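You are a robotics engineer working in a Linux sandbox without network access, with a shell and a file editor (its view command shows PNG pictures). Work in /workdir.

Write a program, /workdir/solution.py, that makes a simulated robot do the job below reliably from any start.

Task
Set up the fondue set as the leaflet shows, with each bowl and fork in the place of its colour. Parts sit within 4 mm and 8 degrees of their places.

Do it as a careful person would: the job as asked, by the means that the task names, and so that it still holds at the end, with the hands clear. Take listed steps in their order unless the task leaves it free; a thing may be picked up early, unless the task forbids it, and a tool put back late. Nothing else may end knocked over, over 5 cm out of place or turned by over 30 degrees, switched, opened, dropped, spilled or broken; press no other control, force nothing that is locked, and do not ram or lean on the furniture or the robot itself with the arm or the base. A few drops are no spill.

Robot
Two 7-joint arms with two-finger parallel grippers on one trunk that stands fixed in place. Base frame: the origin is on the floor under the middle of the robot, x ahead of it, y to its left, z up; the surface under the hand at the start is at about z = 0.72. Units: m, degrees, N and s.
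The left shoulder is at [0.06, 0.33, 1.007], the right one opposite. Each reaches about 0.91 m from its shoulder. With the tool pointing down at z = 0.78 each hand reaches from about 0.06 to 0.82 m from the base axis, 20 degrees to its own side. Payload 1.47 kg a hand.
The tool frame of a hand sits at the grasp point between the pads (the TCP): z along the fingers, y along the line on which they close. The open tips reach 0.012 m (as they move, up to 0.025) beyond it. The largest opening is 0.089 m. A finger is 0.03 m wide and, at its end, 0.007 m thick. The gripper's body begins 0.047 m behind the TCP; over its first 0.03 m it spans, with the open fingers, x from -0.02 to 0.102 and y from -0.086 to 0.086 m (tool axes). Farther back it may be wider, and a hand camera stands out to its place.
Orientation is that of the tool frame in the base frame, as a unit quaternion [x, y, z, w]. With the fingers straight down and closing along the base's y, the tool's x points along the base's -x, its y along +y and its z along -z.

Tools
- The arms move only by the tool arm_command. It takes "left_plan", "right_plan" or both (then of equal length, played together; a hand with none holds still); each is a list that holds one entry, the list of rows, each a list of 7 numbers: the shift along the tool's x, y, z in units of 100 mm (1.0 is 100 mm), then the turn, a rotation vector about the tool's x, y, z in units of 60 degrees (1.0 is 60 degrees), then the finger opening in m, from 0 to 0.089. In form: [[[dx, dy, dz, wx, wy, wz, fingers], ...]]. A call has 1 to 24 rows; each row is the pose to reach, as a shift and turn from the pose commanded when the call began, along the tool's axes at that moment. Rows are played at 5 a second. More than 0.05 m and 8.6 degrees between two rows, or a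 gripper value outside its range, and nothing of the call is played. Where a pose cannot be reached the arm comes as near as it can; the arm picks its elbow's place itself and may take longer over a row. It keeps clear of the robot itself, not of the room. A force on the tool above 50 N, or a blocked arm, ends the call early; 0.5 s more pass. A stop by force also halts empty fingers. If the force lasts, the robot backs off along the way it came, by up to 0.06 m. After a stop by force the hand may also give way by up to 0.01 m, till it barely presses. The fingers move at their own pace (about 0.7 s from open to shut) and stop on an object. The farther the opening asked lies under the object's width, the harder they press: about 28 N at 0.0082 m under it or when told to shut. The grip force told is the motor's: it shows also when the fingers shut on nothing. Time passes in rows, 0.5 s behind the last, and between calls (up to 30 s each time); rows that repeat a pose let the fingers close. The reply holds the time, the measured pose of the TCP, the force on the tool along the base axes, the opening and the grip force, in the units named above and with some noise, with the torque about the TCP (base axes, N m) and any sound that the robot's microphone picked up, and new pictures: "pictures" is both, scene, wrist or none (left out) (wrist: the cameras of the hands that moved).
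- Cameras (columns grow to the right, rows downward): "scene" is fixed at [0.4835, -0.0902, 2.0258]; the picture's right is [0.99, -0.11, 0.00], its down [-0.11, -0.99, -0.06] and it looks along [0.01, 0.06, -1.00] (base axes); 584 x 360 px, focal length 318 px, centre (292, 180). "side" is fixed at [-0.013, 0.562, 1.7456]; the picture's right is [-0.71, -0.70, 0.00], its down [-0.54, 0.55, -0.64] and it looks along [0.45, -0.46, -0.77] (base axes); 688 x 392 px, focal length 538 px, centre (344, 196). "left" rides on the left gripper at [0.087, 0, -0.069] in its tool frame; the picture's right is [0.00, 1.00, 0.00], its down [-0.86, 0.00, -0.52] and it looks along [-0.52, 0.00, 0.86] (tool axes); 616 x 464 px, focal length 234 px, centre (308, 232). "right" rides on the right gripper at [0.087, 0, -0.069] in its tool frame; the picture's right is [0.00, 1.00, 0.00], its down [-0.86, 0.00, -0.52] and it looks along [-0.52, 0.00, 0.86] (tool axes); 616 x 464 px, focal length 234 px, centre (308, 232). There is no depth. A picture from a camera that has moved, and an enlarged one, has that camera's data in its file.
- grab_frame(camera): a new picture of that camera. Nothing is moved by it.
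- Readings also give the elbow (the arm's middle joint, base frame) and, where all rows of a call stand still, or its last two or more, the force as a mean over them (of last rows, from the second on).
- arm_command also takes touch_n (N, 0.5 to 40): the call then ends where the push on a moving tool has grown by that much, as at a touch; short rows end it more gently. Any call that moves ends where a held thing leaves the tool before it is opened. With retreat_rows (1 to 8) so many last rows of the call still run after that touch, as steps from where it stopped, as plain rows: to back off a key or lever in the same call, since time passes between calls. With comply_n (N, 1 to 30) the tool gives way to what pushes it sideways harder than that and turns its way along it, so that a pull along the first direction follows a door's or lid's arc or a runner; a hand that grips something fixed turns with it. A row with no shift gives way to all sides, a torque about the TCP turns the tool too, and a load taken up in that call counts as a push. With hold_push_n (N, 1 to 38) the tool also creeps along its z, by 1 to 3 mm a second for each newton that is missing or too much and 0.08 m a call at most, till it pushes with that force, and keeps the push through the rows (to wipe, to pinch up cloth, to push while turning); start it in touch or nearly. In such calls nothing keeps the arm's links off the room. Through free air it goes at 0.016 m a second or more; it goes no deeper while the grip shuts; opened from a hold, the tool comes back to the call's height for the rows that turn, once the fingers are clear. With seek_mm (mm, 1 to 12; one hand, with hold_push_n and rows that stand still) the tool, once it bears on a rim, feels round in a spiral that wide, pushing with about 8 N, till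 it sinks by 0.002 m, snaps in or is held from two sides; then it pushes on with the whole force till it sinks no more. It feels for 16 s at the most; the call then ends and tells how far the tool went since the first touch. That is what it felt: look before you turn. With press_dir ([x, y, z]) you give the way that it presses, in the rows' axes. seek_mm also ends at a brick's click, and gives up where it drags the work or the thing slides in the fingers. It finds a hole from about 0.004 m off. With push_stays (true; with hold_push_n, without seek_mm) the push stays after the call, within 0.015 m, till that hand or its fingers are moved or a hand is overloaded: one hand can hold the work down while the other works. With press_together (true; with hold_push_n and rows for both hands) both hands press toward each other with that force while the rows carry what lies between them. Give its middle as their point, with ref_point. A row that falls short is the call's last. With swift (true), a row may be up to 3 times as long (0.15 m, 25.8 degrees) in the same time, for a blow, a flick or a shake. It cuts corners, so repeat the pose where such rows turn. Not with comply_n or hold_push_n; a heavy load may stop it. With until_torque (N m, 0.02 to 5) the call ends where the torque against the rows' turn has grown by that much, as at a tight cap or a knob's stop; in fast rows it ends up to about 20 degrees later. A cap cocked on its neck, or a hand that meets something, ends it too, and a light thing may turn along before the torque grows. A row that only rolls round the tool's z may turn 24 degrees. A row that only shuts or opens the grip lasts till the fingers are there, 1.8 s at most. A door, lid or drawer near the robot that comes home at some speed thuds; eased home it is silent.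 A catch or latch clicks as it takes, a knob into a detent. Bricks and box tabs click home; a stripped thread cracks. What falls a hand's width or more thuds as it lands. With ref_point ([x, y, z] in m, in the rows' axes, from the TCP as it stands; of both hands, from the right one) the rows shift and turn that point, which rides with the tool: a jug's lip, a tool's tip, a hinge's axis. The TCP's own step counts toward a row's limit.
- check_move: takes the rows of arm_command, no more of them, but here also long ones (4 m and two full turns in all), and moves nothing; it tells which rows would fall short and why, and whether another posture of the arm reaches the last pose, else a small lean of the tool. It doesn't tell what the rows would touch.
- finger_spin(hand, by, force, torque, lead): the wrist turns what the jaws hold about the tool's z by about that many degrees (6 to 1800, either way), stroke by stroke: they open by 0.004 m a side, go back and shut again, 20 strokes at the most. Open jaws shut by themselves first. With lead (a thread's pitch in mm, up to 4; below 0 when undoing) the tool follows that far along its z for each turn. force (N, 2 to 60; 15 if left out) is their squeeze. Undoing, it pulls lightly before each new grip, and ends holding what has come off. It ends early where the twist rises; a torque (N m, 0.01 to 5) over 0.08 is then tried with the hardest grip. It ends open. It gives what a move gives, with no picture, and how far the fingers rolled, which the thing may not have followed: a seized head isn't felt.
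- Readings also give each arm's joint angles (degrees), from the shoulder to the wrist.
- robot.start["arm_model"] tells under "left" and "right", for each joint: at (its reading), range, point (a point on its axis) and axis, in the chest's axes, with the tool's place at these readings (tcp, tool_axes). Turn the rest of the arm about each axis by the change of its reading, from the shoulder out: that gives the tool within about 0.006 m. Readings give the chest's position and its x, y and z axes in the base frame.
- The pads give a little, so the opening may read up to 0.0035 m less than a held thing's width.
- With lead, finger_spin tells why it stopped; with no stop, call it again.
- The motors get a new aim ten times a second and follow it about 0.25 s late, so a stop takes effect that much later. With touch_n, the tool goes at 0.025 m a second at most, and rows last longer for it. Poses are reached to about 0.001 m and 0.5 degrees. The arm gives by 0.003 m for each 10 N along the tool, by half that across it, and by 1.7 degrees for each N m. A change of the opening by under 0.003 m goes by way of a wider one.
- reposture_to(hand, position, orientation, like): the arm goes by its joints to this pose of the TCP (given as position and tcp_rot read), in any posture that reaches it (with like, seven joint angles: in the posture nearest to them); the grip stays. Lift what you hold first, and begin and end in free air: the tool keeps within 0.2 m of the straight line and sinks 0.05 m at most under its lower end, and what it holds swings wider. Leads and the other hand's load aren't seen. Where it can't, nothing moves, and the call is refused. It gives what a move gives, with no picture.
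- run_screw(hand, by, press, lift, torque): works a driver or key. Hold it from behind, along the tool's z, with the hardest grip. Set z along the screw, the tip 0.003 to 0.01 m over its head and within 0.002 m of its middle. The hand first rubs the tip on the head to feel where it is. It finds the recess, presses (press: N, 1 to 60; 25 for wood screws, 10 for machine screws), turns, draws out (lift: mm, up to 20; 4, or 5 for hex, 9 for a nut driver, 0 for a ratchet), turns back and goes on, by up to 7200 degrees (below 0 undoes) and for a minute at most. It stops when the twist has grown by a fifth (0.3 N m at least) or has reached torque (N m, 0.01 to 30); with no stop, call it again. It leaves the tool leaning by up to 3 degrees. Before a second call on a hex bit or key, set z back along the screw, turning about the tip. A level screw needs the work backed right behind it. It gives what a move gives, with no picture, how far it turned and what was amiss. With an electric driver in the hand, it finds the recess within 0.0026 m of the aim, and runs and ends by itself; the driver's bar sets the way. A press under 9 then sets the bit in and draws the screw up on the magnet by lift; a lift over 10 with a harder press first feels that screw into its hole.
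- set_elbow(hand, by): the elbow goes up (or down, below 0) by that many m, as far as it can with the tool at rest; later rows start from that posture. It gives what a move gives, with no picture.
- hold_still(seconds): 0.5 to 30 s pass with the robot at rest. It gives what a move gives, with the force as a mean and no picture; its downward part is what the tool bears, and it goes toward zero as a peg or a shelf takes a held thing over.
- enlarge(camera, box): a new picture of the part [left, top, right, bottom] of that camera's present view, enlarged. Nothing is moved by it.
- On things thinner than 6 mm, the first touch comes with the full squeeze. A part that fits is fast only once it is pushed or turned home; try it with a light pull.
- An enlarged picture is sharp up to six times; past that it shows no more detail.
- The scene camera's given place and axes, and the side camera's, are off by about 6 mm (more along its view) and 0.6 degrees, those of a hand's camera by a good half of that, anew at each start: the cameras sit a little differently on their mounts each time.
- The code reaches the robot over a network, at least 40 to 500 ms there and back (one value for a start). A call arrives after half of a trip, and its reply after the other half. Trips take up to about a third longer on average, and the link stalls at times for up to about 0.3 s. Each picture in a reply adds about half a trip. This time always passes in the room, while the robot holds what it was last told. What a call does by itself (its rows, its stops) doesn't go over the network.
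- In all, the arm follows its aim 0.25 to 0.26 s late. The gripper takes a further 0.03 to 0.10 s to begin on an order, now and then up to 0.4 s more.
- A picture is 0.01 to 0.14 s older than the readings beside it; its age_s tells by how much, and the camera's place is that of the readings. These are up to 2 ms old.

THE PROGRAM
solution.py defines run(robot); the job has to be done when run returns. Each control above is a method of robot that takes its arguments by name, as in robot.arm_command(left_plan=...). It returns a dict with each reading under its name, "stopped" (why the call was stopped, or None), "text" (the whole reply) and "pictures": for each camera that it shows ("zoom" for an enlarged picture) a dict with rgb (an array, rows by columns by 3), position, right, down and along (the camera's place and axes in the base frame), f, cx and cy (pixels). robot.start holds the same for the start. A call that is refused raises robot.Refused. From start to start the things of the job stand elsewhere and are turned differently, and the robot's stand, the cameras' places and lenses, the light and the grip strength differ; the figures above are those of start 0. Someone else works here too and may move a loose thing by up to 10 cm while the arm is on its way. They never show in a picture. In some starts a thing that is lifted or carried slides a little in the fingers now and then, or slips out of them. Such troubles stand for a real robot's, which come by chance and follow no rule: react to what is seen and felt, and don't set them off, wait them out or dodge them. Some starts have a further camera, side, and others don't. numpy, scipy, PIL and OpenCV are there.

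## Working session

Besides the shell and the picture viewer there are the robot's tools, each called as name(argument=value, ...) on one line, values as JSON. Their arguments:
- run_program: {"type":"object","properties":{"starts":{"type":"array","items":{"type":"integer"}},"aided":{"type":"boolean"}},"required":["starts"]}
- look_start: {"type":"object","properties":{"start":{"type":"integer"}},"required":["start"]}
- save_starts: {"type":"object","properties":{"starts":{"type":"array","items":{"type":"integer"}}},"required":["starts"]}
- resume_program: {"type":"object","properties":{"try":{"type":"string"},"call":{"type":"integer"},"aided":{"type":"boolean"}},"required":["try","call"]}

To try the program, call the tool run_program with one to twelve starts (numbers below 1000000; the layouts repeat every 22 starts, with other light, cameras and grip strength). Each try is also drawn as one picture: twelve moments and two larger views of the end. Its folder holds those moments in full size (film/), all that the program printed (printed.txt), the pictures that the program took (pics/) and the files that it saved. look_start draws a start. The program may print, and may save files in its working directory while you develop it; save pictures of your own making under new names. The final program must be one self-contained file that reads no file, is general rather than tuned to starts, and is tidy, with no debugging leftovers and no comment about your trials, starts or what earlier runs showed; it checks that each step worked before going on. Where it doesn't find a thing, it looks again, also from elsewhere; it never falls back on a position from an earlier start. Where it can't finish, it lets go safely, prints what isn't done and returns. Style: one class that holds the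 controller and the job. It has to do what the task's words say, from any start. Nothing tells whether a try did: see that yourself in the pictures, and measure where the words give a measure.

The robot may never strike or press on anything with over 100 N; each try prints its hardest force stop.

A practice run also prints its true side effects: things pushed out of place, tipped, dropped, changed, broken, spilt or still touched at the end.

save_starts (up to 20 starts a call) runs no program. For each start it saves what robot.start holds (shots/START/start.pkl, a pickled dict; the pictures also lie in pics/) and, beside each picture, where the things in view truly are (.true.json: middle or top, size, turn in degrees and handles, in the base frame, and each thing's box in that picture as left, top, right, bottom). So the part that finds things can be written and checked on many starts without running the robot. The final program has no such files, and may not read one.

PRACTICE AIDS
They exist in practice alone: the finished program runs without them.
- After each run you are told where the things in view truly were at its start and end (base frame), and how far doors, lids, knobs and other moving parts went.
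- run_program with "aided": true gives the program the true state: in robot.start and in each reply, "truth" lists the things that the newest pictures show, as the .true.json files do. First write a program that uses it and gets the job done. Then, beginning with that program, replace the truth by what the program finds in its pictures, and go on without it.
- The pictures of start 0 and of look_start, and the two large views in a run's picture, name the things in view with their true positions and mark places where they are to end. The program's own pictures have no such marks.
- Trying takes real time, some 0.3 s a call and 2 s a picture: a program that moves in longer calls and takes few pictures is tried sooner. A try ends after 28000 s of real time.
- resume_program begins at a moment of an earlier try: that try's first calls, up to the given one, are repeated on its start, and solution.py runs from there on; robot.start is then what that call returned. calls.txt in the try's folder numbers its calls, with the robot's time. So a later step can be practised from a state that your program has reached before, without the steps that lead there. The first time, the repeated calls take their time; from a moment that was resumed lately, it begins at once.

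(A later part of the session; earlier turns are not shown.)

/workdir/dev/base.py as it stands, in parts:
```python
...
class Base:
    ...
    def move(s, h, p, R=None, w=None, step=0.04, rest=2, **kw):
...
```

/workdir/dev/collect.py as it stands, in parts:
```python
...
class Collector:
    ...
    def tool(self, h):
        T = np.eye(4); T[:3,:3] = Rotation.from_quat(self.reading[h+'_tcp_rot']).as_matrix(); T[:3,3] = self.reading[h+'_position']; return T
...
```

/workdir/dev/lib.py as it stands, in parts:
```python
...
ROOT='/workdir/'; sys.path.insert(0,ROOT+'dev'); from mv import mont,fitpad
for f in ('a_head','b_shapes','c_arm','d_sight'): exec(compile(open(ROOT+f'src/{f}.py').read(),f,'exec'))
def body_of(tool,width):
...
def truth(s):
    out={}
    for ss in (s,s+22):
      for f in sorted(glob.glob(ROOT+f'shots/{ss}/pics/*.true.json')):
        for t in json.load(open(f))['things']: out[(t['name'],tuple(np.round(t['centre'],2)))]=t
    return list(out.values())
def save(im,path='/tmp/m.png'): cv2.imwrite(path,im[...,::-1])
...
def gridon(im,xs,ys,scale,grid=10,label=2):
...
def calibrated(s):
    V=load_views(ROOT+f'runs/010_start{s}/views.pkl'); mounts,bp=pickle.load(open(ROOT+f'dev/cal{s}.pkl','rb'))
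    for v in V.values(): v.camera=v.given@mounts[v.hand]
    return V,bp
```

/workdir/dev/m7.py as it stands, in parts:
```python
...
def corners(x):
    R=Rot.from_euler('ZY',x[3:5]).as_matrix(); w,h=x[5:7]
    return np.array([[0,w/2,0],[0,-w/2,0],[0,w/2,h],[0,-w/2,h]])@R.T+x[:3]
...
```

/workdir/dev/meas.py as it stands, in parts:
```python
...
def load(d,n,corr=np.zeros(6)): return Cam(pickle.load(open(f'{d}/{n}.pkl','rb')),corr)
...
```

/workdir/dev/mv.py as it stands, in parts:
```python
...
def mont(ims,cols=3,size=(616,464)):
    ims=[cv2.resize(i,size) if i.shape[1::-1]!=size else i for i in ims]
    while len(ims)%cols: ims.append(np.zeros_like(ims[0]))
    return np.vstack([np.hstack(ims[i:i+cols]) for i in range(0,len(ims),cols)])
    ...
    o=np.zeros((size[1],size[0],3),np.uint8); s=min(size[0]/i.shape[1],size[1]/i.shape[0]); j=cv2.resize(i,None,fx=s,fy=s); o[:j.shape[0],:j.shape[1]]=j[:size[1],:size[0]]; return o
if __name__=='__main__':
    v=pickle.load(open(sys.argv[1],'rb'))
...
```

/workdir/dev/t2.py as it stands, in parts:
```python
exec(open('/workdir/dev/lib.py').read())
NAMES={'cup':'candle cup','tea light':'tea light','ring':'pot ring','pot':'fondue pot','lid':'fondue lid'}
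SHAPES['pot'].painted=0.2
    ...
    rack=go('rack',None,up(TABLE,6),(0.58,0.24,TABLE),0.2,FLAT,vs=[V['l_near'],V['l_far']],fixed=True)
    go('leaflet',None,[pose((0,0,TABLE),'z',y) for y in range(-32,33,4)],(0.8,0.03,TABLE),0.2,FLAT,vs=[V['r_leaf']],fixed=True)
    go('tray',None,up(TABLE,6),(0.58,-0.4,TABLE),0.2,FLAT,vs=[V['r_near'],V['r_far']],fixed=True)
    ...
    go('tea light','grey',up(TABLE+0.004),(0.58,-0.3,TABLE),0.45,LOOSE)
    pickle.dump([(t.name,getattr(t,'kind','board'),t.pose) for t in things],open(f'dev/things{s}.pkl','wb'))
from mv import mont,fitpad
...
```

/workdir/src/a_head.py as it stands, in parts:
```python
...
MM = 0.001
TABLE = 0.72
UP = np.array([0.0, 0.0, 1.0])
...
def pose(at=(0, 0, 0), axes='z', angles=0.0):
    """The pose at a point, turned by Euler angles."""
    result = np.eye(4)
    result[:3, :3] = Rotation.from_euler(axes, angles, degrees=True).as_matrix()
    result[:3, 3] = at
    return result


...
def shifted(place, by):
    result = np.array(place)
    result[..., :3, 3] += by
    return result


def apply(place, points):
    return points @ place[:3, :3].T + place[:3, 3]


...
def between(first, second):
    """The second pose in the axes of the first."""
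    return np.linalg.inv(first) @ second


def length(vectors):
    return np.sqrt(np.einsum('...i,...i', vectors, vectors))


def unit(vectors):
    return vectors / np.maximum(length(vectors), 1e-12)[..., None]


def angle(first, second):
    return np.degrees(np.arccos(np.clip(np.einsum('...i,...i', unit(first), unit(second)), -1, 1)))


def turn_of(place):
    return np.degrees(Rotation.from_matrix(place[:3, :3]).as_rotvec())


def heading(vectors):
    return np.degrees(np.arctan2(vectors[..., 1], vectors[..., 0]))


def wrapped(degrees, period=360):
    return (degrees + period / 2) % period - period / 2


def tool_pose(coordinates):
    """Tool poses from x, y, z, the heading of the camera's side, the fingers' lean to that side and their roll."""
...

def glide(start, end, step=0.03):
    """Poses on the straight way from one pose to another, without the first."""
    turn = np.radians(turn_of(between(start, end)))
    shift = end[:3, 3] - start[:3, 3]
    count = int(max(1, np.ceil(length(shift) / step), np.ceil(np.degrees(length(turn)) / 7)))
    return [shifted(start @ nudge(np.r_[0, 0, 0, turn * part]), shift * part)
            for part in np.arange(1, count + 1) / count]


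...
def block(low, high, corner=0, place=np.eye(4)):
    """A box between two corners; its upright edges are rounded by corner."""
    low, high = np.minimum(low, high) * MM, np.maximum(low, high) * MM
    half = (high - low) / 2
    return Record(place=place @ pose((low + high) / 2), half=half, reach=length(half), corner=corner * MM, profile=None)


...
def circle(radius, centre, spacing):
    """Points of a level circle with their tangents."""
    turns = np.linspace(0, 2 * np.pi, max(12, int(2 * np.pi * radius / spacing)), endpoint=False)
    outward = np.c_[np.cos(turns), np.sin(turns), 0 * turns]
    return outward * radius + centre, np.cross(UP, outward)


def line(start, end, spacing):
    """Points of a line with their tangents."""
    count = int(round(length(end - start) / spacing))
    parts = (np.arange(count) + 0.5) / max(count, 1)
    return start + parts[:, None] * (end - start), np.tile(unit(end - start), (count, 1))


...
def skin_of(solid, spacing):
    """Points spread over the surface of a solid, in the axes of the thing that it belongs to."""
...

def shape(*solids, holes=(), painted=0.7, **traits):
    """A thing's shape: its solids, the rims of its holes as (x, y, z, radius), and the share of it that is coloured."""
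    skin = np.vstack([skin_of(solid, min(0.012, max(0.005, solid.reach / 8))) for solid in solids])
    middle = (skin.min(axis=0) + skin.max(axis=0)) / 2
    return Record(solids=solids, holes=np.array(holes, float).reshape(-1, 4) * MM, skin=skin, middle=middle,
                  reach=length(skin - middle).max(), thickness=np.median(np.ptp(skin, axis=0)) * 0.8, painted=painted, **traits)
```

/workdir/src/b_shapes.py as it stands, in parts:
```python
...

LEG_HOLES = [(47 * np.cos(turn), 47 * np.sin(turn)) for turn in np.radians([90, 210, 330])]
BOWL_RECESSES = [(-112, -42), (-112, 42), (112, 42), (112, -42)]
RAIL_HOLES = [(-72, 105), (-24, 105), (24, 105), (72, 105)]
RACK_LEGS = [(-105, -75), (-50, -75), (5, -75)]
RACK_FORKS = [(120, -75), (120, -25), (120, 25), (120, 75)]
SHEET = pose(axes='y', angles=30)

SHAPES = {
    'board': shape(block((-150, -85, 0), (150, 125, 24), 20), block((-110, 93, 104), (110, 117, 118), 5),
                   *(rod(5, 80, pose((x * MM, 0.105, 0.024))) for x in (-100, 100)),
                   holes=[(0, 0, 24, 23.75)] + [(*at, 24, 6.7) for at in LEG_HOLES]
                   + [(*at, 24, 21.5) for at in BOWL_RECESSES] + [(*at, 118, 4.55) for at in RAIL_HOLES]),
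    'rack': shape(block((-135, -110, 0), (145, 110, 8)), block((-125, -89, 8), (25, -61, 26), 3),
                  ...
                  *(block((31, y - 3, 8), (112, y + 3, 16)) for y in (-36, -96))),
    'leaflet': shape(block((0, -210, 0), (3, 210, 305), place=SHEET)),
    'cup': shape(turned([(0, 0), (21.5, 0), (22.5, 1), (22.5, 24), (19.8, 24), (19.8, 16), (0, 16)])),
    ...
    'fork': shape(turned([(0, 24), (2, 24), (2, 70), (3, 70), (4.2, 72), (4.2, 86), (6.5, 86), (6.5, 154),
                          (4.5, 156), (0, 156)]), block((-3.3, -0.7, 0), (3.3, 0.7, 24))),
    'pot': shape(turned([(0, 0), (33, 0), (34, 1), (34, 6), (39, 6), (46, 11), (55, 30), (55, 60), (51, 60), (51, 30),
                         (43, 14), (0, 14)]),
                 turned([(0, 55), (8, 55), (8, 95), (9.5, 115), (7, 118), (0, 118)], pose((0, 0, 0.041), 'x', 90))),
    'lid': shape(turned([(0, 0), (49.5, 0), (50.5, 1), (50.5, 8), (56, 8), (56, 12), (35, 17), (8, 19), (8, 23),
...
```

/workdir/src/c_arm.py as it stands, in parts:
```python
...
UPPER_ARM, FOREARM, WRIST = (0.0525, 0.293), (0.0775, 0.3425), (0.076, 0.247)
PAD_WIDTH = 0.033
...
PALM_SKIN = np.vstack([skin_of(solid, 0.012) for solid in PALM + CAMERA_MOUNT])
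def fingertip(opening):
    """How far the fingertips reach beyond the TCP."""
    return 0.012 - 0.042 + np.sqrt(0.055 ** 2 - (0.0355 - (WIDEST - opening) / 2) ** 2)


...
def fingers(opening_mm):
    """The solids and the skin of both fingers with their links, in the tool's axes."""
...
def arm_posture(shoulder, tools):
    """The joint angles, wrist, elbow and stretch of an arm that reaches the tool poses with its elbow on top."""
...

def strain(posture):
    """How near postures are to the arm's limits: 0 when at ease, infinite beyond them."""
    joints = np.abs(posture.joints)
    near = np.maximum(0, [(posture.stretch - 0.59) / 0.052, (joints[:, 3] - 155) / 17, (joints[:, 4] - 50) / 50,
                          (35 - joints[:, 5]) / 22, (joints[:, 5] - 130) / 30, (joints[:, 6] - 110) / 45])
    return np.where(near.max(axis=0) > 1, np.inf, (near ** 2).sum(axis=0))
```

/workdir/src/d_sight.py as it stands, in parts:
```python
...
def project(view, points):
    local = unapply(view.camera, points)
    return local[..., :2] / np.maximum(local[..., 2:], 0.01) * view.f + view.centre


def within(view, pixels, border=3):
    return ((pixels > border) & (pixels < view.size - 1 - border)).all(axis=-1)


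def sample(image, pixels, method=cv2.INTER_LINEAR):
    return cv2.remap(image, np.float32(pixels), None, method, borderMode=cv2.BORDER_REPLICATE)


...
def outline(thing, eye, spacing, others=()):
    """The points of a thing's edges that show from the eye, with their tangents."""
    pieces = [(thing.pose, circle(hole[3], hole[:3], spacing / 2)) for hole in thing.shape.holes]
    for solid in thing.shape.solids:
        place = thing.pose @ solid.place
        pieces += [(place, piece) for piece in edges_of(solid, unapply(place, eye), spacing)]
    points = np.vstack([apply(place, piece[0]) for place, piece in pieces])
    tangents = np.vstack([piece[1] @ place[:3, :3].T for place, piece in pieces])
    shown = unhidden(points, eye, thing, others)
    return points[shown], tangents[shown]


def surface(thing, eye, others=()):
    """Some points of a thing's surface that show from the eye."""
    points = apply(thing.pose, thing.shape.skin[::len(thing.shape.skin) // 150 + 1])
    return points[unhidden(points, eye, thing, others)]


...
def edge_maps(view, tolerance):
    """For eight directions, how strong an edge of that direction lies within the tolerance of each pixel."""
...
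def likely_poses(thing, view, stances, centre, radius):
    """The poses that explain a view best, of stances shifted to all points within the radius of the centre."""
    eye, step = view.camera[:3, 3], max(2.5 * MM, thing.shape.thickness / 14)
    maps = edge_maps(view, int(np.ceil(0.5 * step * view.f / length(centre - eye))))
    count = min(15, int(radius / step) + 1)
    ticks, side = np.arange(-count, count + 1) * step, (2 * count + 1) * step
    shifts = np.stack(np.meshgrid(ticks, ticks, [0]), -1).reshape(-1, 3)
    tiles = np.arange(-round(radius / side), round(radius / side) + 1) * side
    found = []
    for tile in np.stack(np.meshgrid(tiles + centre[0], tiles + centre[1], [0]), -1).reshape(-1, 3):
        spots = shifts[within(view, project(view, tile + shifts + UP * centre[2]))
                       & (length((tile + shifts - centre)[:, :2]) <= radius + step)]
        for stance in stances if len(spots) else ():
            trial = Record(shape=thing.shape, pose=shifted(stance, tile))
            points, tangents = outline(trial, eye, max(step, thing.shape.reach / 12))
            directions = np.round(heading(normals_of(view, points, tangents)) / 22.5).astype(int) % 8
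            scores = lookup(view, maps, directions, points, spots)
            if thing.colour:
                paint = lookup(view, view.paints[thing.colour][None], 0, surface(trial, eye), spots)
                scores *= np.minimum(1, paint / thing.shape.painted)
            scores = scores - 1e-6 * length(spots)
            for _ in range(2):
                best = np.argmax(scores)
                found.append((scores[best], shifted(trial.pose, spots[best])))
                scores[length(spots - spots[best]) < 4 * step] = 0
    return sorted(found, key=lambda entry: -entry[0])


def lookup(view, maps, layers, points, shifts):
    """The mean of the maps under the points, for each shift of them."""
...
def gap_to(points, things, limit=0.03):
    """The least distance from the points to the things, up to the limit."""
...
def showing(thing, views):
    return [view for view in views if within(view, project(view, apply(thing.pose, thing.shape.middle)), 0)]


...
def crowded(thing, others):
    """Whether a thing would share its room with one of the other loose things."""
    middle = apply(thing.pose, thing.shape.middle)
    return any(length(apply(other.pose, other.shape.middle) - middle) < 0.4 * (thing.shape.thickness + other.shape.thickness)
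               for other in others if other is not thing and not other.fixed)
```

```bash
cd /workdir; python - <<'E'
s=open('src/a_head.py').read()
a=s.index('def shape(')
s=s[:a]+'''def shape(*solids, holes=(), lines=(), painted=0.7):
    """A thing's shape: its solids, its holes' rims as (x, y, z, radius), lines on it, and its coloured share."""
    skin = np.vstack([skin_of(solid, min(0.012, max(0.005, solid.reach / 8))) for solid in solids])
    middle = (skin.min(axis=0) + skin.max(axis=0)) / 2
    return Record(solids=solids, holes=np.reshape(holes, (-1, 4)) * MM, lines=np.reshape(lines, (-1, 2, 3)) * MM,
                  painted=painted, skin=skin, middle=middle, reach=length(skin - middle).max(),
                  thickness=np.median(np.ptp(skin, axis=0)))
'''
s=s.replace('''def glide(start''','''def coordinates_of(tool):
    return np.r_[tool[:3, 3], Rotation.from_matrix(tool[:3, :3] * [1, -1, -1]).as_euler('ZYX', degrees=True) * [1, -1, 1]]


def glide(start''')
open('src/a_head.py','w').write(s)

s=open('src/b_shapes.py').read()
s=s.replace("SHEET = pose(axes='y', angles=30)\n","""SHEET = pose(axes='y', angles=30)
PANELS = ([((0, -203, z), (0, 203, z)) for z in (8, 96, 185, 273)]
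          + [((0, y, 96), (0, y, 273)) for y in (-203, -101.5, 0, 101.5, 203)])
""")
s=s.replace("shape(block((0, -210, 0), (3, 210, 305), place=SHEET)),","shape(block((0, -212, 0), (1, 212, 305), place=SHEET), lines=apply(SHEET, np.array(PANELS))),")
s=s.replace("pose((0, 0, 0.041), 'x', 90))),","pose((0, 0, 0.041), 'x', 90)),\n                 painted=0.2),")
s=s.replace("block((-3.3, -0.7, 0), (3.3, 0.7, 24))),","block((-3.3, -0.7, 0), (3.3, 0.7, 24)), painted=0.45),")
s+='''
# The leaflet's steps in order: each part, its colour and its seat. A seat is the thing that carries the part
# and where the part's foot sits in it; the board's y points to its rail.
STEPS = ([('cup', 'grey', 'board', (0, 0, 12)), ('tea light', 'grey', 'cup', (0, 0, 16))]
         + [('leg', 'grey', 'board', (*at, 12)) for at in LEG_HOLES] + [('ring', 'grey', 'board', (0, 0, 82))]
         + [('bowl', colour, 'board', (*at, 12)) for colour, at in zip(PLACE_COLOURS, BOWL_RECESSES)][::-1]
         + [('fork', colour, 'board', (*at, 32)) for colour, at in zip(PLACE_COLOURS, RAIL_HOLES)][::-1]
         + [('pot', 'red', 'ring', (0, 0, 2)), ('lid', 'red', 'pot', (0, 0, 52))])
RACK_SEATS = {'leg': [(*at, 10) for at in RACK_LEGS], 'fork': [(*at, 26) for at in RACK_FORKS]}


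def grip(width, low, high, radius=0, cost=0.0):
    """A way to hold a part: across its axis, or on its wall at a radius, with the pads between two heights."""
    return Record(width=width * MM, low=low * MM, high=high * MM, radius=radius * MM, cost=cost)


def kind(depth, period, *grips):
    """How deep a part sinks into its seat, after which turn it looks the same (0 if round), and its grips."""
    return Record(depth=depth * MM, period=period, grips=grips)


KINDS = {
    'cup': kind(12, 0, grip(45, 13.5, 24)),
    'tea light': kind(8, 0, grip(38, 8.5, 16)),
    'leg': kind(12, 0, grip(12, 40, 69)),
    'ring': kind(6, 120, grip(26, -5, 8, 45.5), grip(26, 1, 8, 45.5, cost=0.7)),
    'bowl': kind(12, 0, grip(54, 23, 42), grip(9, 28, 42, 22.3, cost=1.5)),
    'fork': kind(86, 180, grip(13, 120, 154)),
    'pot': kind(6, 360, grip(6, 36, 60, 51.7)),
    'lid': kind(8, 0, grip(26, 23, 39)),
}
'''
s=s.replace("LEG_HOLES = [","PLACE_COLOURS = ('red', 'yellow', 'green', 'blue')\nLEG_HOLES = [",1)
open('src/b_shapes.py','w').write(s)

s=open('src/d_sight.py').read()
s=s.replace('''    for solid in thing.shape.solids:
        place = thing.pose @ solid.place
        pieces +=''','''    pieces += [(thing.pose, line(*ends, spacing)) for ends in thing.shape.lines]
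    for solid in thing.shape.solids:
        place = thing.pose @ solid.place
        pieces +=''')
s=s.replace("max(2.5 * MM, thing.shape.thickness / 14)","max(2.5 * MM, thing.shape.thickness / 20)")
s=s.replace('''    maps = edge_maps(view, int(np.ceil(0.5 * step * view.f / length(centre - eye))))
''','''    scale = view.f / length(centre - eye)
    maps = edge_maps(view, int(np.ceil(0.5 * step * scale)))
    paint = np.float32(view.paints[thing.colour] if thing.colour else np.ones_like(view.light))
    promising = cv2.blur(paint, (int(max(0.03, 1.3 * thing.shape.thickness) * scale),) * 2) > 0.15 * thing.shape.painted
''')
s=s.replace('''        spots = shifts[within(view, project(view, tile + shifts + UP * centre[2]))
                       & (length((tile + shifts - centre)[:, :2]) <= radius + step)]
''','''        spots = shifts[(lookup(view, promising[None], 0, tile + apply(stances[0], thing.shape.middle)[None], shifts) > 0)
                       & (length((tile + shifts - centre)[:, :2]) <= radius + step)]
''')
s=s.replace('''            if thing.colour:
                paint = lookup(view, view.paints[thing.colour][None], 0, surface(trial, eye), spots)
                scores *= np.minimum(1, paint / thing.shape.painted)
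            scores = scores - 1e-6 * length(spots)
''','''            if thing.colour:
                scores *= np.minimum(1, lookup(view, paint[None], 0, surface(trial, eye), spots) / thing.shape.painted)
''')
s=s.replace('''    return [view for view in views if within(view, project(view, apply(thing.pose, thing.shape.middle)), 0)]''','''    return [view for view in views if within(view, project(view, apply(thing.pose, thing.shape.skin))).mean() > 0.3]''')
s=s.replace("< 0.4 * (thing.shape.thickness + other.shape.thickness)","< 0.3 * (thing.shape.thickness + other.shape.thickness)")
open('src/d_sight.py','w').write(s)
E
cat > src/e_plan.py <<'E'


# ---------------------------------------------------------------- planning

ROOM = 0.014    # how much wider than a part the fingers open around it
HOVER = 0.025   # how high over its seat a part is measured before it is set in
BALL = unit(np.array([way for way in itertools.product((-1, 0, 1), repeat=3) if any(way)], float))


def grasps_of(part):
    """The ways to hold a part as it lies: the tool's pose in the part's axes, the pads' middle, width and cost."""
    grasps = []
    up = part.pose[2, :3]
    floor = apply(part.pose, part.shape.skin)[:, 2].min() + 1.5 * MM
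    for option, lean in itertools.product(KINDS[part.kind].grips, range(-70, 71, 10)):
        tip = fingertip(option.width)
        pad = np.stack(np.meshgrid(np.linspace(-0.5, 0.5, 34) * PAD_WIDTH, 0, tip - np.arange(31) * MM), -1).reshape(-1, 3)
        leaned = apply(tool_pose([0, 0, 0, 0, lean, 0]), pad)
        rise = option.low - leaned[:, 2].min()
        touching = (leaned[:, 2] + rise < option.high) & (leaned[:, 2] + rise > 0)
        hidden = 38 < lean < 65 and part.shape.thickness < 0.02
        for side in (1, -1) if option.radius else (0,):
            upright = tool_pose([-leaned[touching, 0].mean(), side * option.radius, rise, 0, lean, 0])
            for swing in heading(up) + np.arange(0, 360, 10):
                place = pose(angles=swing) @ upright
                if abs(up @ place[:3, 1]) < 0.4 and up @ place[:3, 2] < -0.3:
                    sunk = floor - apply(part.pose @ place, pad[::31])[:, 2].min() if abs(up[2]) < 0.7 else 0
                    grasps.append(Record(place=shifted(place, up * max(sunk, 0)), width=option.width,
                                         contact=pad[touching].mean(axis=0),
                                         cost=option.cost + 0.7 * hidden + (lean / 60) ** 2 + 8 * (up @ place[:3, 1]) ** 2))
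    return grasps


def way_in(tool):
    """The most nearly upward direction in which open fingers come off what is between them."""
    return unit(UP - tool[2, 1] * tool[:3, 1])


def arm_skin(shoulder, tools, opening, load=np.zeros((0, 3))):
    """Points on the hand, wrist and forearm, and on the load, for each of the tool's poses."""
    skin = np.vstack([fingers(round(opening / MM))[1], PALM_SKIN, load])
    posture = arm_posture(shoulder, tools)
    joints = [posture.wrist + part * (posture.elbow - posture.wrist) for part in (0, 0.25, 0.5)]
    joints.append(tools[:, :3, 3] - WRIST[1] * tools[:, :3, 2])
    return np.concatenate([skin @ tools[:, :3, :3].transpose(0, 2, 1) + tools[:, None, :3, 3]]
                          + [joint[:, None] + 0.06 * BALL for joint in joints], axis=1)


def free_room(points, things, limit):
    """The least distance from the points to the table and the things, up to the limit."""
    points = points[points[..., 2] < TABLE + 0.3]
    return gap_to(points, things, min(limit, points[:, 2].min() - TABLE)) if len(points) else limit


def crowding(shoulder, tool, opening, things):
    """The cost of coming down on a part with the tool, by how close the hand comes to the things."""
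    heights = np.array([0, 0.012, 0.025, 0.045, 0.07, 0.1])
    points = arm_skin(shoulder, shifted(np.tile(tool, (6, 1, 1)), heights[:, None] * way_in(tool)), opening)
    tips = points[0, :len(fingers(round(opening / MM))[1])]
    tips[:, 2] = np.maximum(tips[:, 2], tips[:, 2].min() + 7 * MM)
    tight = free_room(tips, things, 0.006)
    wide = free_room(points[:, len(tips):], things, 0.015) if tight > 0.002 else 0
    tight = free_room(points[1:, :len(tips)], things, tight) if wide > 0.003 else 0
    return ((0.006 - tight) / 0.003) ** 2 + ((0.015 - wide) / 0.009) ** 2 if tight > 0.002 else np.inf


def effort(shoulder, tools, rise):
    """The strain of working at each of the tool's poses and at a height above it."""
    costs = [strain(arm_posture(shoulder, shifted(tools, UP * height))) for height in (-0.005, rise)]
    return np.maximum(*costs) + 0.6 * (1 + tools[:, 2, 2])


def best_move(part, goals, shoulders, things, spoilt, limit=np.inf):
    """The cheapest hand, grasp and goal by which the part goes to one of the goals in a single move."""
    grasps = grasps_of(part)
    places = np.array([grasp.place for grasp in grasps]).reshape(-1, 4, 4)
    rise = KINDS[part.kind].depth + 2 * HOVER
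    others = [thing for thing in things if thing is not part]
    best, known = None, {}

    def surcharge(hand, tool, width, obstacles):
        key = hand, width, len(obstacles), (np.round(tool * 500) + 0.0).tobytes()
        if key not in known:
            known[key] = crowding(shoulders[hand], tool, width + ROOM, obstacles) + sum(
                3 for earlier in spoilt if length(earlier[:3, 3] - tool[:3, 3]) < 0.02
                and length(turn_of(between(earlier, tool))) < 25)
        return known[key]

    for hand, shoulder in shoulders.items() if grasps else ():
        picks = part.pose @ places
        puts = np.array([goal.pose for goal in goals])[:, None] @ places
        costs = (effort(shoulder, picks, rise) + [grasp.cost for grasp in grasps] + [[goal.cost] for goal in goals]
                 + effort(shoulder, puts.reshape(-1, 4, 4), rise).reshape(len(goals), -1)
                 + angle(picks[:, :3, 0], puts[..., :3, 0]) / 400)
        for goal, index in zip(*np.unravel_index(np.argsort(costs, axis=None), costs.shape)):
            cost, width = costs[goal, index], grasps[index].width
            if cost >= limit:
                break
            cost += surcharge(hand, picks[index], width, others + [part])
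            if cost < limit:
                cost += surcharge(hand, puts[goal, index], width, others)
            if cost < limit:
                best, limit = Record(hand=hand, grasp=grasps[index], goal=goals[goal], cost=cost), cost
    return best


def path_through(shoulder, corners, step):
    """Tool poses along corners given as coordinates whose swing is counted from the arm's own direction."""
    pieces = [np.linspace(start, end, 1 + int(max(1, np.ceil(length((end - start)[:3]) / step),
                                                  np.ceil((length((end - start)[3:]) + 200 * length((end - start)[:2]))
                                                          / (200 * step)))))[1:]
              for start, end in zip(corners[:-1], corners[1:])]
    coordinates = np.vstack(pieces)
    coordinates[:, 3] += heading(coordinates[:, :3] - shoulder)
    return tool_pose(coordinates)


def clear_path(shoulder, start, end, opening, load, things, step):
    """A short and low way between two poses of the tool on which the arm and its load touch nothing."""
    ends = np.array([coordinates_of(start), coordinates_of(end)])
    ends[:, 3] = wrapped(ends[:, 3] - heading(ends[:, :3] - shoulder))
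    inward = np.c_[unit((shoulder - ends[:, :3]) * [1, 1, 0]), np.zeros((2, 3))]
    routes = [ends]
    for height, pull, drawn in itertools.product(np.arange(0.78, 1.13, 0.025), (0, 0.04, 0.1), (0, 0.1, 0.2)):
        tops = ends + pull * inward
        tops[:, 2] = np.maximum(ends[:, 2], height)
        middle = tops.mean(axis=0) + drawn * inward.mean(axis=0)
        for bend in (0, 0.5):
            middle[4] += bend * (15 - middle[4])
            routes.append(np.array([ends[0], tops[0], middle, tops[1], ends[1]]))
    routes.sort(key=lambda route: length(np.diff(route[:, :3], axis=0)).sum() + np.abs(np.diff(route[:, 4])).sum() / 900)
    at_ends = free_room(arm_skin(shoulder, np.array([start, end]), opening, load), things, 0.02)
    for margin, spare in ((0.012, 0.0), (0.006, 0.0), (0.003, 0.15)):
        for route in routes:
            tools = path_through(shoulder, route, 0.02)
            if (np.isfinite(strain(arm_posture(shoulder, tools), spare)).all() and free_room(
                    arm_skin(shoulder, tools, opening, load), things, margin) >= min(margin, at_ends - 2 * MM)):
                return path_through(shoulder, route, step)
    return None
E
python - <<'E'
s=open('/workdir/src/c_arm.py').read()
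s=s.replace("def strain(posture):","def strain(posture, spare=0.0):").replace("near.max(axis=0) > 1,","near.max(axis=0) > 1 + spare,")
open('/workdir/src/c_arm.py','w').write(s)
E
sed -i "s/('a_head','b_shapes','c_arm','d_sight')/('a_head','b_shapes','c_arm','d_sight','e_plan')/" dev/lib.py
sed -i "s/,vs=\[V\['r_leaf'\]\],fixed=True/,fixed=True/; /SHAPES\['pot'\].painted/d" dev/t2.py
python dev/t2.py 0 1 2 3 4 5 6 7 8 9 10 > /tmp/t2.txt; grep -E "^[0-9]|<<<|MISS|leaflet|tray|rack|q0\.[0-3]" /tmp/t2.txt
```

```text
0
  rack         q0.63 err[0.525 0.269 0.776] tilt0.0/ yaw-0.2/ n2 2.8s 
  leaflet      q0.69 err[0.816 0.074 0.852] tilt0.0/ yaw8.1/ n2 1.0s 
  tray         q0.57 err[ 0.525 -0.34   0.73 ] tilt0.0/ yaw-0.5/ n2 1.7s 
  red fork     q0.37 err[1.2 1.1 2.6] tilt1.2/0 yaw114.1/-90.0 n3 0.5s 
  blue fork    q0.14 err[0.64  0.294 0.82 ] tilt0.7/ yaw97.2/ n3 0.5s 
  yellow fork  q0.27 err[-3.3  0.9 -0.1] tilt3.6/0 yaw105.8/-90.0 n2 0.3s <<<<
  yellow bowl  q0.36 err[0.8 0.4 0.3] tilt3.5/0 yaw0.0/-33.0 n2 0.4s 
  cup          q0.70 err[1.  1.2 3.7] tilt12.8/0 yaw-0.8/54.0 n1 2.1s <<<<
  tea light    q0.78 err[-2.2  0.1 -6.2] tilt3.5/0 yaw0.4/-75.0 n1 1.3s <<<<
1
  rack         q0.63 err[0.624 0.17  0.776] tilt0.0/ yaw-0.1/ n2 3.1s 
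  leaflet      q0.62 err[ 0.894 -0.136  0.852] tilt0.0/ yaw3.4/ n1 0.7s 
  tray         q0.55 err[ 0.632 -0.438  0.73 ] tilt0.0/ yaw3.1/ n2 1.7s 
  green fork   q0.49 err[-0.7 -1.6  5.9] tilt0.9/0 yaw90.0/-90.0 n2 0.3s <<<<
  red fork     q0.86 err[ 0.4 -4.1  0.4] tilt2.9/0 yaw90.0/-90.0 n2 0.3s <<<<
  cup          q0.74 err[-0.4  0.2  3.3] tilt1.6/0 yaw0.1/109.0 n1 1.7s <<<<
2
  rack         q0.60 err[0.525 0.269 0.776] tilt0.0/ yaw-0.3/ n2 1.9s 
  leaflet      q0.69 err[ 0.827 -0.055  0.852] tilt0.0/ yaw-6.7/ n1 0.5s 
  tray         q0.51 err[ 0.525 -0.34   0.73 ] tilt0.0/ yaw-0.1/ n2 1.1s 
  leg          q0.39 err[-0.7  3.5 -0.2] tilt5.7/0 yaw0.2/-90.0 n3 0.3s <<<<
  leg          q0.39 err[ 0.3  1.8 -0.9] tilt1.0/0 yaw0.0/-90.0 n4 0.5s 
  blue fork    q0.10 err[0.634 0.296 0.821] tilt4.2/ yaw87.7/ n3 0.2s 
  yellow fork  q0.18 err[-2.2  2.1 -1.1] tilt1.9/0 yaw73.4/-90.0 n2 0.2s 
  red bowl     q0.90 err[0.6 1.3 8.6] tilt5.6/0 yaw1.3/88.0 n1 0.3s <<<<
  green bowl   q0.40 err[0.3 1.4 3.1] tilt7.2/0 yaw1.5/-178.0 n1 0.2s <<<<
  cup          q0.67 err[ 4.4  2.5 12.5] tilt11.4/0 yaw-1.6/-179.0 n1 1.6s <<<<
3
  rack         q0.65 err[0.651 0.237 0.776] tilt0.0/ yaw7.9/ n2 2.0s 
  leaflet      q0.64 err[ 0.924 -0.114  0.852] tilt0.0/ yaw5.7/ n1 0.5s 
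  tray         q0.61 err[ 0.625 -0.401  0.73 ] tilt0.0/ yaw-3.0/ n2 1.1s 
  yellow fork  q0.35 err[11.3  5.8 -0.1] tilt9.8/0 yaw88.8/-82.0 n2 0.2s <<<<
  red bowl     q0.91 err[ 0.1 -0.8  7.1] tilt2.1/0 yaw-0.0/29.0 n1 0.3s <<<<
  pot          q0.30 err[-1.1 -1.4  0.3] tilt2.0/0 yaw-144.8/-145.0 n2 5.4s 
  cup          q0.82 err[ 0.8 -0.9  3.4] tilt2.5/0 yaw-0.7/22.0 n1 1.4s <<<<
4
  rack         q0.62 err[0.625 0.17  0.776] tilt0.0/ yaw-0.1/ n2 1.9s 
  leaflet      q0.58 err[ 0.905 -0.082  0.852] tilt0.0/ yaw4.1/ n1 0.5s 
  tray         q0.57 err[ 0.642 -0.45   0.73 ] tilt0.0/ yaw3.5/ n2 1.1s 
  leg          q0.56 err[-1.6  5.  -0.9] tilt8.8/0 yaw0.5/-90.0 n3 0.3s <<<<
  green fork   q0.74 err[ 1.3 -6.7  4. ] tilt4.7/0 yaw89.9/-90.0 n2 0.3s <<<<
  red fork     q0.82 err[ 1.3 -3.4 -7.1] tilt0.4/0 yaw90.1/-90.0 n2 0.2s <<<<
  red bowl     q0.86 err[ 2.5 -1.4  4.7] tilt6.8/0 yaw-0.3/147.0 n2 0.3s <<<<
5
  rack         q0.60 err[0.509 0.259 0.776] tilt0.0/ yaw-2.2/ n2 2.0s 
  leaflet      q0.71 err[0.837 0.02  0.852] tilt0.0/ yaw2.8/ n1 0.5s 
  tray         q0.60 err[ 0.525 -0.339  0.73 ] tilt0.0/ yaw0.1/ n2 1.0s 
  blue fork    q0.20 err[0.624 0.279 0.826] tilt0.6/ yaw82.2/ n3 0.3s 
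  yellow fork  q0.38 err[-3.5 -1.4  6.5] tilt3.1/0 yaw109.8/-92.0 n2 0.2s <<<<
  green bowl   q0.26 err[-1.9  8.2  2.3] tilt23.8/0 yaw2.4/140.0 n1 0.2s <<<<
  blue bowl    q0.62 err[0.7 1.2 3.1] tilt13.6/15 yaw-0.7/-1.0 n1 0.3s <<<<
  pot          q0.78 err[-0.5 -0.8  4.9] tilt9.9/10 yaw-1.3/0.0 n1 3.7s <<<<
  cup          q0.75 err[-2.1  0.5 -4.6] tilt3.9/0 yaw2.3/111.0 n1 1.7s <<<<
6
  rack         q0.55 err[0.535 0.243 0.776] tilt0.0/ yaw-5.1/ n2 1.7s 
  leaflet      q0.67 err[0.848 0.037 0.852] tilt0.0/ yaw0.1/ n1 0.5s 
  tray         q0.45 err[ 0.524 -0.34   0.73 ] tilt0.0/ yaw0.1/ n2 1.0s 
  blue fork    q0.31 err[0.651 0.256 0.823] tilt0.6/ yaw75.2/ n2 0.2s 
  yellow fork  q0.23 err[-0.1 -0.5  1.6] tilt8.8/0 yaw89.1/-95.0 n1 0.2s 
  red bowl     q0.70 err[-1.6  1.2  3.2] tilt6.9/0 yaw-1.5/-81.0 n1 0.3s <<<<
  pot          q0.31 err[457.3 228.7 -15.2] tilt11.4/0 yaw53.7/-27.0 n2 4.4s <<<<
7
  rack         q0.60 err[0.626 0.27  0.776] tilt0.0/ yaw-0.1/ n2 1.9s 
  leaflet      q0.68 err[0.931 0.039 0.852] tilt0.0/ yaw0.8/ n1 0.4s 
  tray         q0.55 err[ 0.636 -0.344  0.73 ] tilt0.0/ yaw-4.0/ n2 1.2s 
  blue fork    q0.29 err[0.742 0.295 0.822] tilt0.6/ yaw90.0/ n2 0.2s 
  yellow fork  q0.71 err[12.3 10.5 -1.3] tilt11.4/0 yaw91.0/-90.0 n1 0.2s <<<<
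  red bowl     q0.82 err[ 3.5  6.1 -1.9] tilt16.5/0 yaw1.5/-74.0 n1 0.3s <<<<
  yellow bowl  q0.77 err[ 0.9 -1.3  5.5] tilt3.2/0 yaw0.0/-47.0 n1 0.3s <<<<
  blue bowl    q0.34 err[-0.1  4.7  9.9] tilt21.2/0 yaw-4.8/140.0 n2 0.5s <<<<
  lid          q0.53 err[ 1.2 -1.1 -3.2] tilt11.1/10 yaw-0.1/-38.0 n1 0.2s <<<<
8
  rack         q0.63 err[0.596 0.136 0.776] tilt0.0/ yaw-0.3/ n2 2.0s 
  leaflet      q0.61 err[ 0.876 -0.152  0.852] tilt0.0/ yaw-1.5/ n1 0.7s 
  tray         q0.55 err[ 0.588 -0.393  0.73 ] tilt0.0/ yaw-3.0/ n2 1.1s 
  green bowl   q0.89 err[ 0.3 -0.4  7.6] tilt3.3/0 yaw-0.1/93.0 n1 0.3s <<<<
  lid          q0.45 err[ 1.  -0.4 -3.2] tilt11.8/11 yaw0.6/-20.0 n1 0.3s <<<<
  pot          q0.14 err[-33.8  29.1  -2.9] tilt22.1/0 yaw91.9/-163.0 n1 5.7s <<<<
9
  rack         q0.59 err[0.525 0.27  0.776] tilt0.0/ yaw-0.1/ n2 2.0s 
  leaflet      q0.68 err[ 0.812 -0.006  0.852] tilt0.0/ yaw-0.6/ n1 0.6s 
  tray         q0.59 err[ 0.542 -0.355  0.73 ] tilt0.0/ yaw-0.3/ n2 1.6s 
  leg          q0.53 err[0.9 1.4 4.6] tilt0.8/0 yaw0.0/-90.0 n2 0.3s <<<<
  leg          q0.53 err[-0.3  3.5  1.2] tilt5.3/0 yaw0.2/-90.0 n2 0.3s <<<<
  blue fork    q0.15 err[0.641 0.295 0.82 ] tilt1.1/ yaw99.9/ n3 0.3s 
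  yellow fork  q0.35 err[-2.7  2.8 -3.1] tilt2.1/0 yaw76.0/-90.0 n2 0.3s <<<<
  blue bowl    q0.69 err[-0.6 -0.7  3.5] tilt1.5/0 yaw0.2/-129.0 n2 0.4s <<<<
  lid          q0.14 err[-6.7  3.  -4.8] tilt6.1/16 yaw-3.7/-138.0 n1 0.3s <<<<
  pot          q0.61 err[ 2.1 -1.2  5.2] tilt0.2/0 yaw-0.8/1.0 n1 4.5s <<<<
10
  rack         q0.69 err[0.646 0.309 0.776] tilt0.0/ yaw0.1/ n2 2.6s 
  leaflet      q0.66 err[ 0.871 -0.076  0.852] tilt0.0/ yaw10.5/ n1 0.6s 
  tray         q0.62 err[ 0.576 -0.34   0.73 ] tilt0.0/ yaw0.1/ n2 1.4s 
  green fork   q0.36 err[14.7 -7.9  3.6] tilt8.1/0 yaw92.9/-90.0 n2 0.4s <<<<
  red fork     q0.42 err[9.7 0.6 1.1] tilt2.8/0 yaw90.1/-90.0 n2 0.3s <<<<
  blue fork    q0.37 err[0.768 0.339 0.82 ] tilt5.3/ yaw90.1/ n2 0.3s 
  yellow fork  q0.76 err[ 8.4 10.2 -1.5] tilt8.7/0 yaw90.4/-90.0 n1 0.2s <<<<
  red bowl     q0.44 err[-0.4  3.1  0.1] tilt8.6/0 yaw-1.5/3.0 n2 0.3s <<<<
  yellow bowl  q0.72 err[0.1 1.7 4.7] tilt8.4/0 yaw-0.6/68.0 n1 0.3s <<<<
  pot          q0.62 err[-10.5   3.3 -24.2] tilt6.2/20 yaw-84.5/-94.0 n2 7.4s <<<<
  cup          q0.82 err[1.8 1.5 3.8] tilt10.0/0 yaw-4.0/-96.0 n1 2.3s <<<<
```

```bash
cd /workdir; cat >> dev/lib.py <<'E'
def crop(view,thing,others=(),size=300,over=True,grow=1.5):
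    c=project(view,apply(thing.pose,thing.shape.middle)); d=length(apply(thing.pose,thing.shape.middle)-view.camera[:3,3])
    r=grow*thing.shape.reach*view.f/d; k=size/2/r
    M=np.array([[k,0,size/2-k*c[0]],[0,k,size/2-k*c[1]]])
    im=cv2.warpAffine(np.ascontiguousarray(view.rgb),M,(size,size),flags=cv2.INTER_CUBIC)
    if over:
        P,_=outline(thing,view.camera[:3,3],max(7/k*d/view.f,0.0005),[view.body,*others])
        for u in project(view,P): cv2.circle(im,tuple(int(x) for x in (M@np.r_[u,1])*16),12,(0,255,255),-1,cv2.LINE_AA,4)
    return im
E
cat > /tmp/r.py <<'E'
exec(open('/workdir/dev/lib.py').read())
NAMES={'cup':'candle cup','tea light':'tea light','ring':'pot ring','pot':'fondue pot','lid':'fondue lid'}
ims=[]
for s,n in ((0,'blue fork'),(2,'yellow fork'),(5,'green bowl'),(6,'pot'),(8,'pot'),(9,'lid'),(10,'pot'),(2,'cup'),(7,'blue bowl'),(8,'green bowl'),(3,'pot'),(0,'tea light'),(4,'leg')):
    V,bp=calibrated(s); th=[Record(name=a,shape=SHAPES[k],pose=p) for a,k,p in pickle.load(open(f'dev/things{s}.pkl','rb'))]
    t=[x for x in th if x.name==n][0]
    if (s,n)==(6,'pot'): t.pose=pose([x for x in truth(s) if x['name']=='fondue pot'][0]['centre'])
    for v in showing(t,[v for k,v in V.items() if 'cal' not in k])[:3]:
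        im=crop(v,t,th); cv2.putText(im,f'{s} {n} {v.name}',(3,14),0,0.5,(255,255,0),1); ims.append(im)
save(mont(ims,7,(300,300)))
E
python /tmp/r.py
```

```text
(no output)
```

View /tmp/m.png

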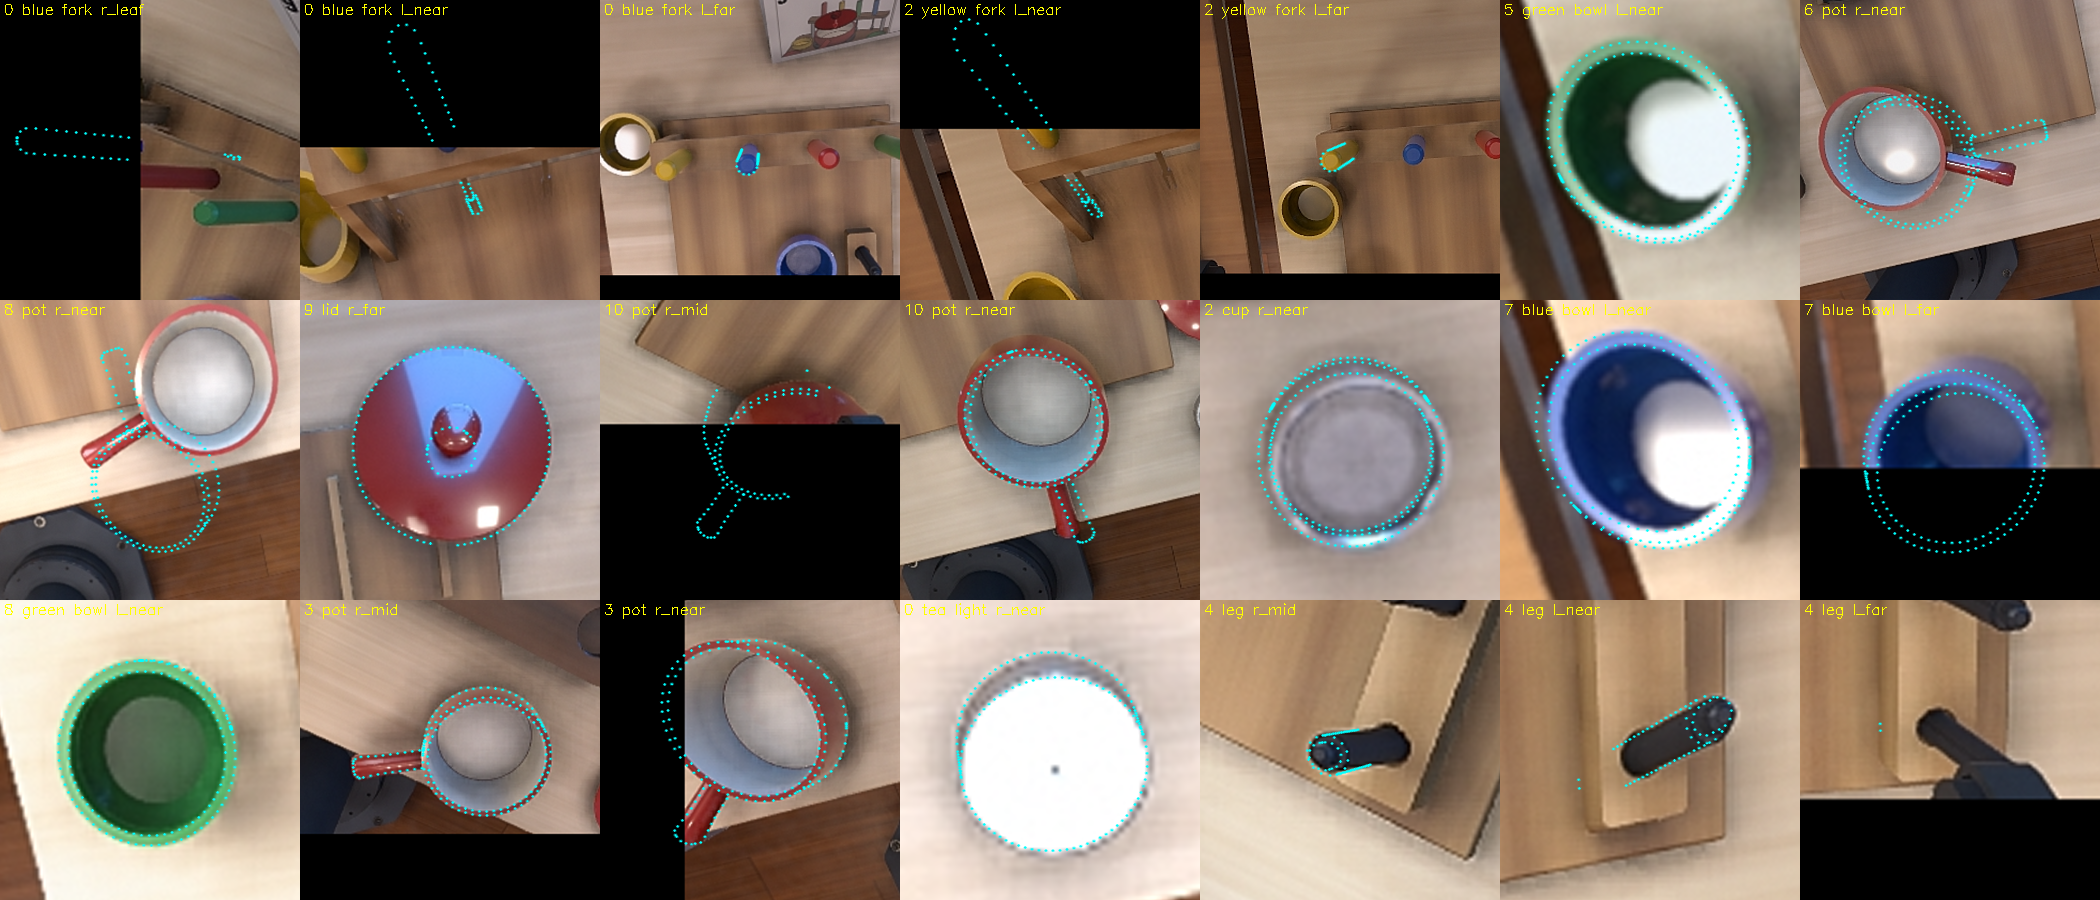

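```bash
cd /workdir; cat > dev/rz.py <<'E'
exec(open('/workdir/dev/lib.py').read())
def rz_map(items,rs,zs,inner=None):
    """items: (view, pose); mean edge strength of level circles"""
    acc=np.zeros((len(zs),len(rs))); cnt=acc*0+1e-9
    th=np.linspace(0,2*np.pi,72,endpoint=False); out=np.c_[np.cos(th),np.sin(th),0*th]; tan=np.cross(UP,out)
    for v,P in items:
        for i,z in enumerate(zs):
            pts=apply(P,(rs[:,None,None]*out+UP*z)*MM); px=project(v,pts)
            n=unit(project(v,pts+1e-4*tan@P[:3,:3].T)-px)[...,::-1]*[1,-1]
            a,d=(sample(s,px) for s in v.slopes)
            r=length(a*n[...,:1]+d*n[...,1:])/sample(v.light,px); w=length(a*n[...,1:]-d*n[...,:1])/sample(v.light,px)
            c=np.maximum(r-1.5*w,0); ok=within(v,px)
            acc[i]+=(c/(c+0.1)*ok).sum(1); cnt[i]+=ok.sum(1)
    return acc/cnt
def show_rz(m,rs,zs,shape,name,scale=10):
    xs,ys=(int(rs[0]),int(rs[-1])),(int(zs[0]),int(zs[-1]))
    im=cv2.applyColorMap(np.uint8(255*np.clip(m/m.max(),0,1)**1.5),cv2.COLORMAP_INFERNO)[::-1,:,::-1]
    st=rs[1]-rs[0]; im=cv2.warpAffine(np.ascontiguousarray(im),np.array([[scale*st,0,0],[0,scale*(zs[1]-zs[0]),0.]]),(int((xs[1]-xs[0])*scale),int((ys[1]-ys[0])*scale)),flags=cv2.INTER_CUBIC)
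    so=shape.solids[0]; pr=(so.profile+[0,so.place[2,3]])/MM
    cv2.polylines(im,[np.int32(np.c_[(pr[:,0]-xs[0])*scale,(ys[1]-pr[:,1])*scale])],False,(0,255,0),1)
    im=gridon(im,xs,ys,scale,5,1); cv2.putText(im,name,(30,40),0,0.7,(255,255,255),2)
    from scipy.ndimage import maximum_filter
    pk=np.argwhere((m==maximum_filter(m,7))&(m>0.4*m.max()))
    print(name,[(float(rs[j]),float(zs[i]),round(float(m[i,j]),2)) for i,j in pk])
    return im
if __name__=='__main__':
    items={k:[] for k in ('bowl','pot','cup','tea light','ring','lid')}
    for s in range(11):
        V,bp=calibrated(s)
        for t in truth(s):
            k=[k for k in items if t['name'].endswith(k)]
            if not k or t['tilt']>0: continue
            k=k[0]; P=pose((*t['centre'][:2],t['foot_top_z'][0]),'z',t['yaw'])
            if k=='pot': P=P@pose((0,0.0315,0))
            th=Record(shape=SHAPES[k],pose=P)
            vs=[v for v in V.values() if within(v,project(v,apply(P,th.shape.skin))).all()]
            if not vs: continue
            fit(th,vs,[],FLAT*[0.02,0.02,1,1,1,0.1],0.002)
            items[k]+=[(v,th.pose) for v in vs]
    ims=[]
    for k,it in items.items():
        rs=np.arange(5,65.01,0.25); zs=np.arange(-5,65.01,0.5)
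        ims.append(show_rz(rz_map(it[:40],rs,zs),rs,zs,SHAPES[k],f'{k} {len(it)}'))
    save(mont(ims,3,(600,700)))
E
python dev/rz.py
```

```text
bowl 83 [(19.0, 0.0, 0.32), (16.5, 15.0, 0.43), (27.75, 42.0, 0.56), (24.0, 42.5, 0.74)]
pot 11 [(46.75, 4.0, 0.35), (43.25, 13.0, 0.43), (44.25, 18.0, 0.36), (55.25, 29.0, 0.33), (50.0, 41.5, 0.33), (53.75, 54.0, 0.53), (51.25, 60.5, 0.61), (56.0, 60.5, 0.56)]
cup 20 [(23.5, 4.5, 0.41), (21.0, 12.0, 0.45), (21.75, 19.5, 0.55), (23.0, 24.5, 0.54)]
tea light 15 [(18.75, 16.5, 0.65)]
ring 23 [(25.75, 0.0, 0.23), (58.75, 8.0, 0.55), (36.25, 8.5, 0.51)]
lid 3 [(6.0, -5.0, 0.25), (8.0, 7.0, 0.26), (56.0, 11.5, 0.58), (11.75, 12.5, 0.26), (9.25, 13.5, 0.29), (10.0, 18.0, 0.29), (10.25, 20.0, 0.29), (13.75, 26.0, 0.24), (6.5, 33.5, 0.24), (13.0, 40.5, 0.4), (15.0, 55.5, 0.24)]
```

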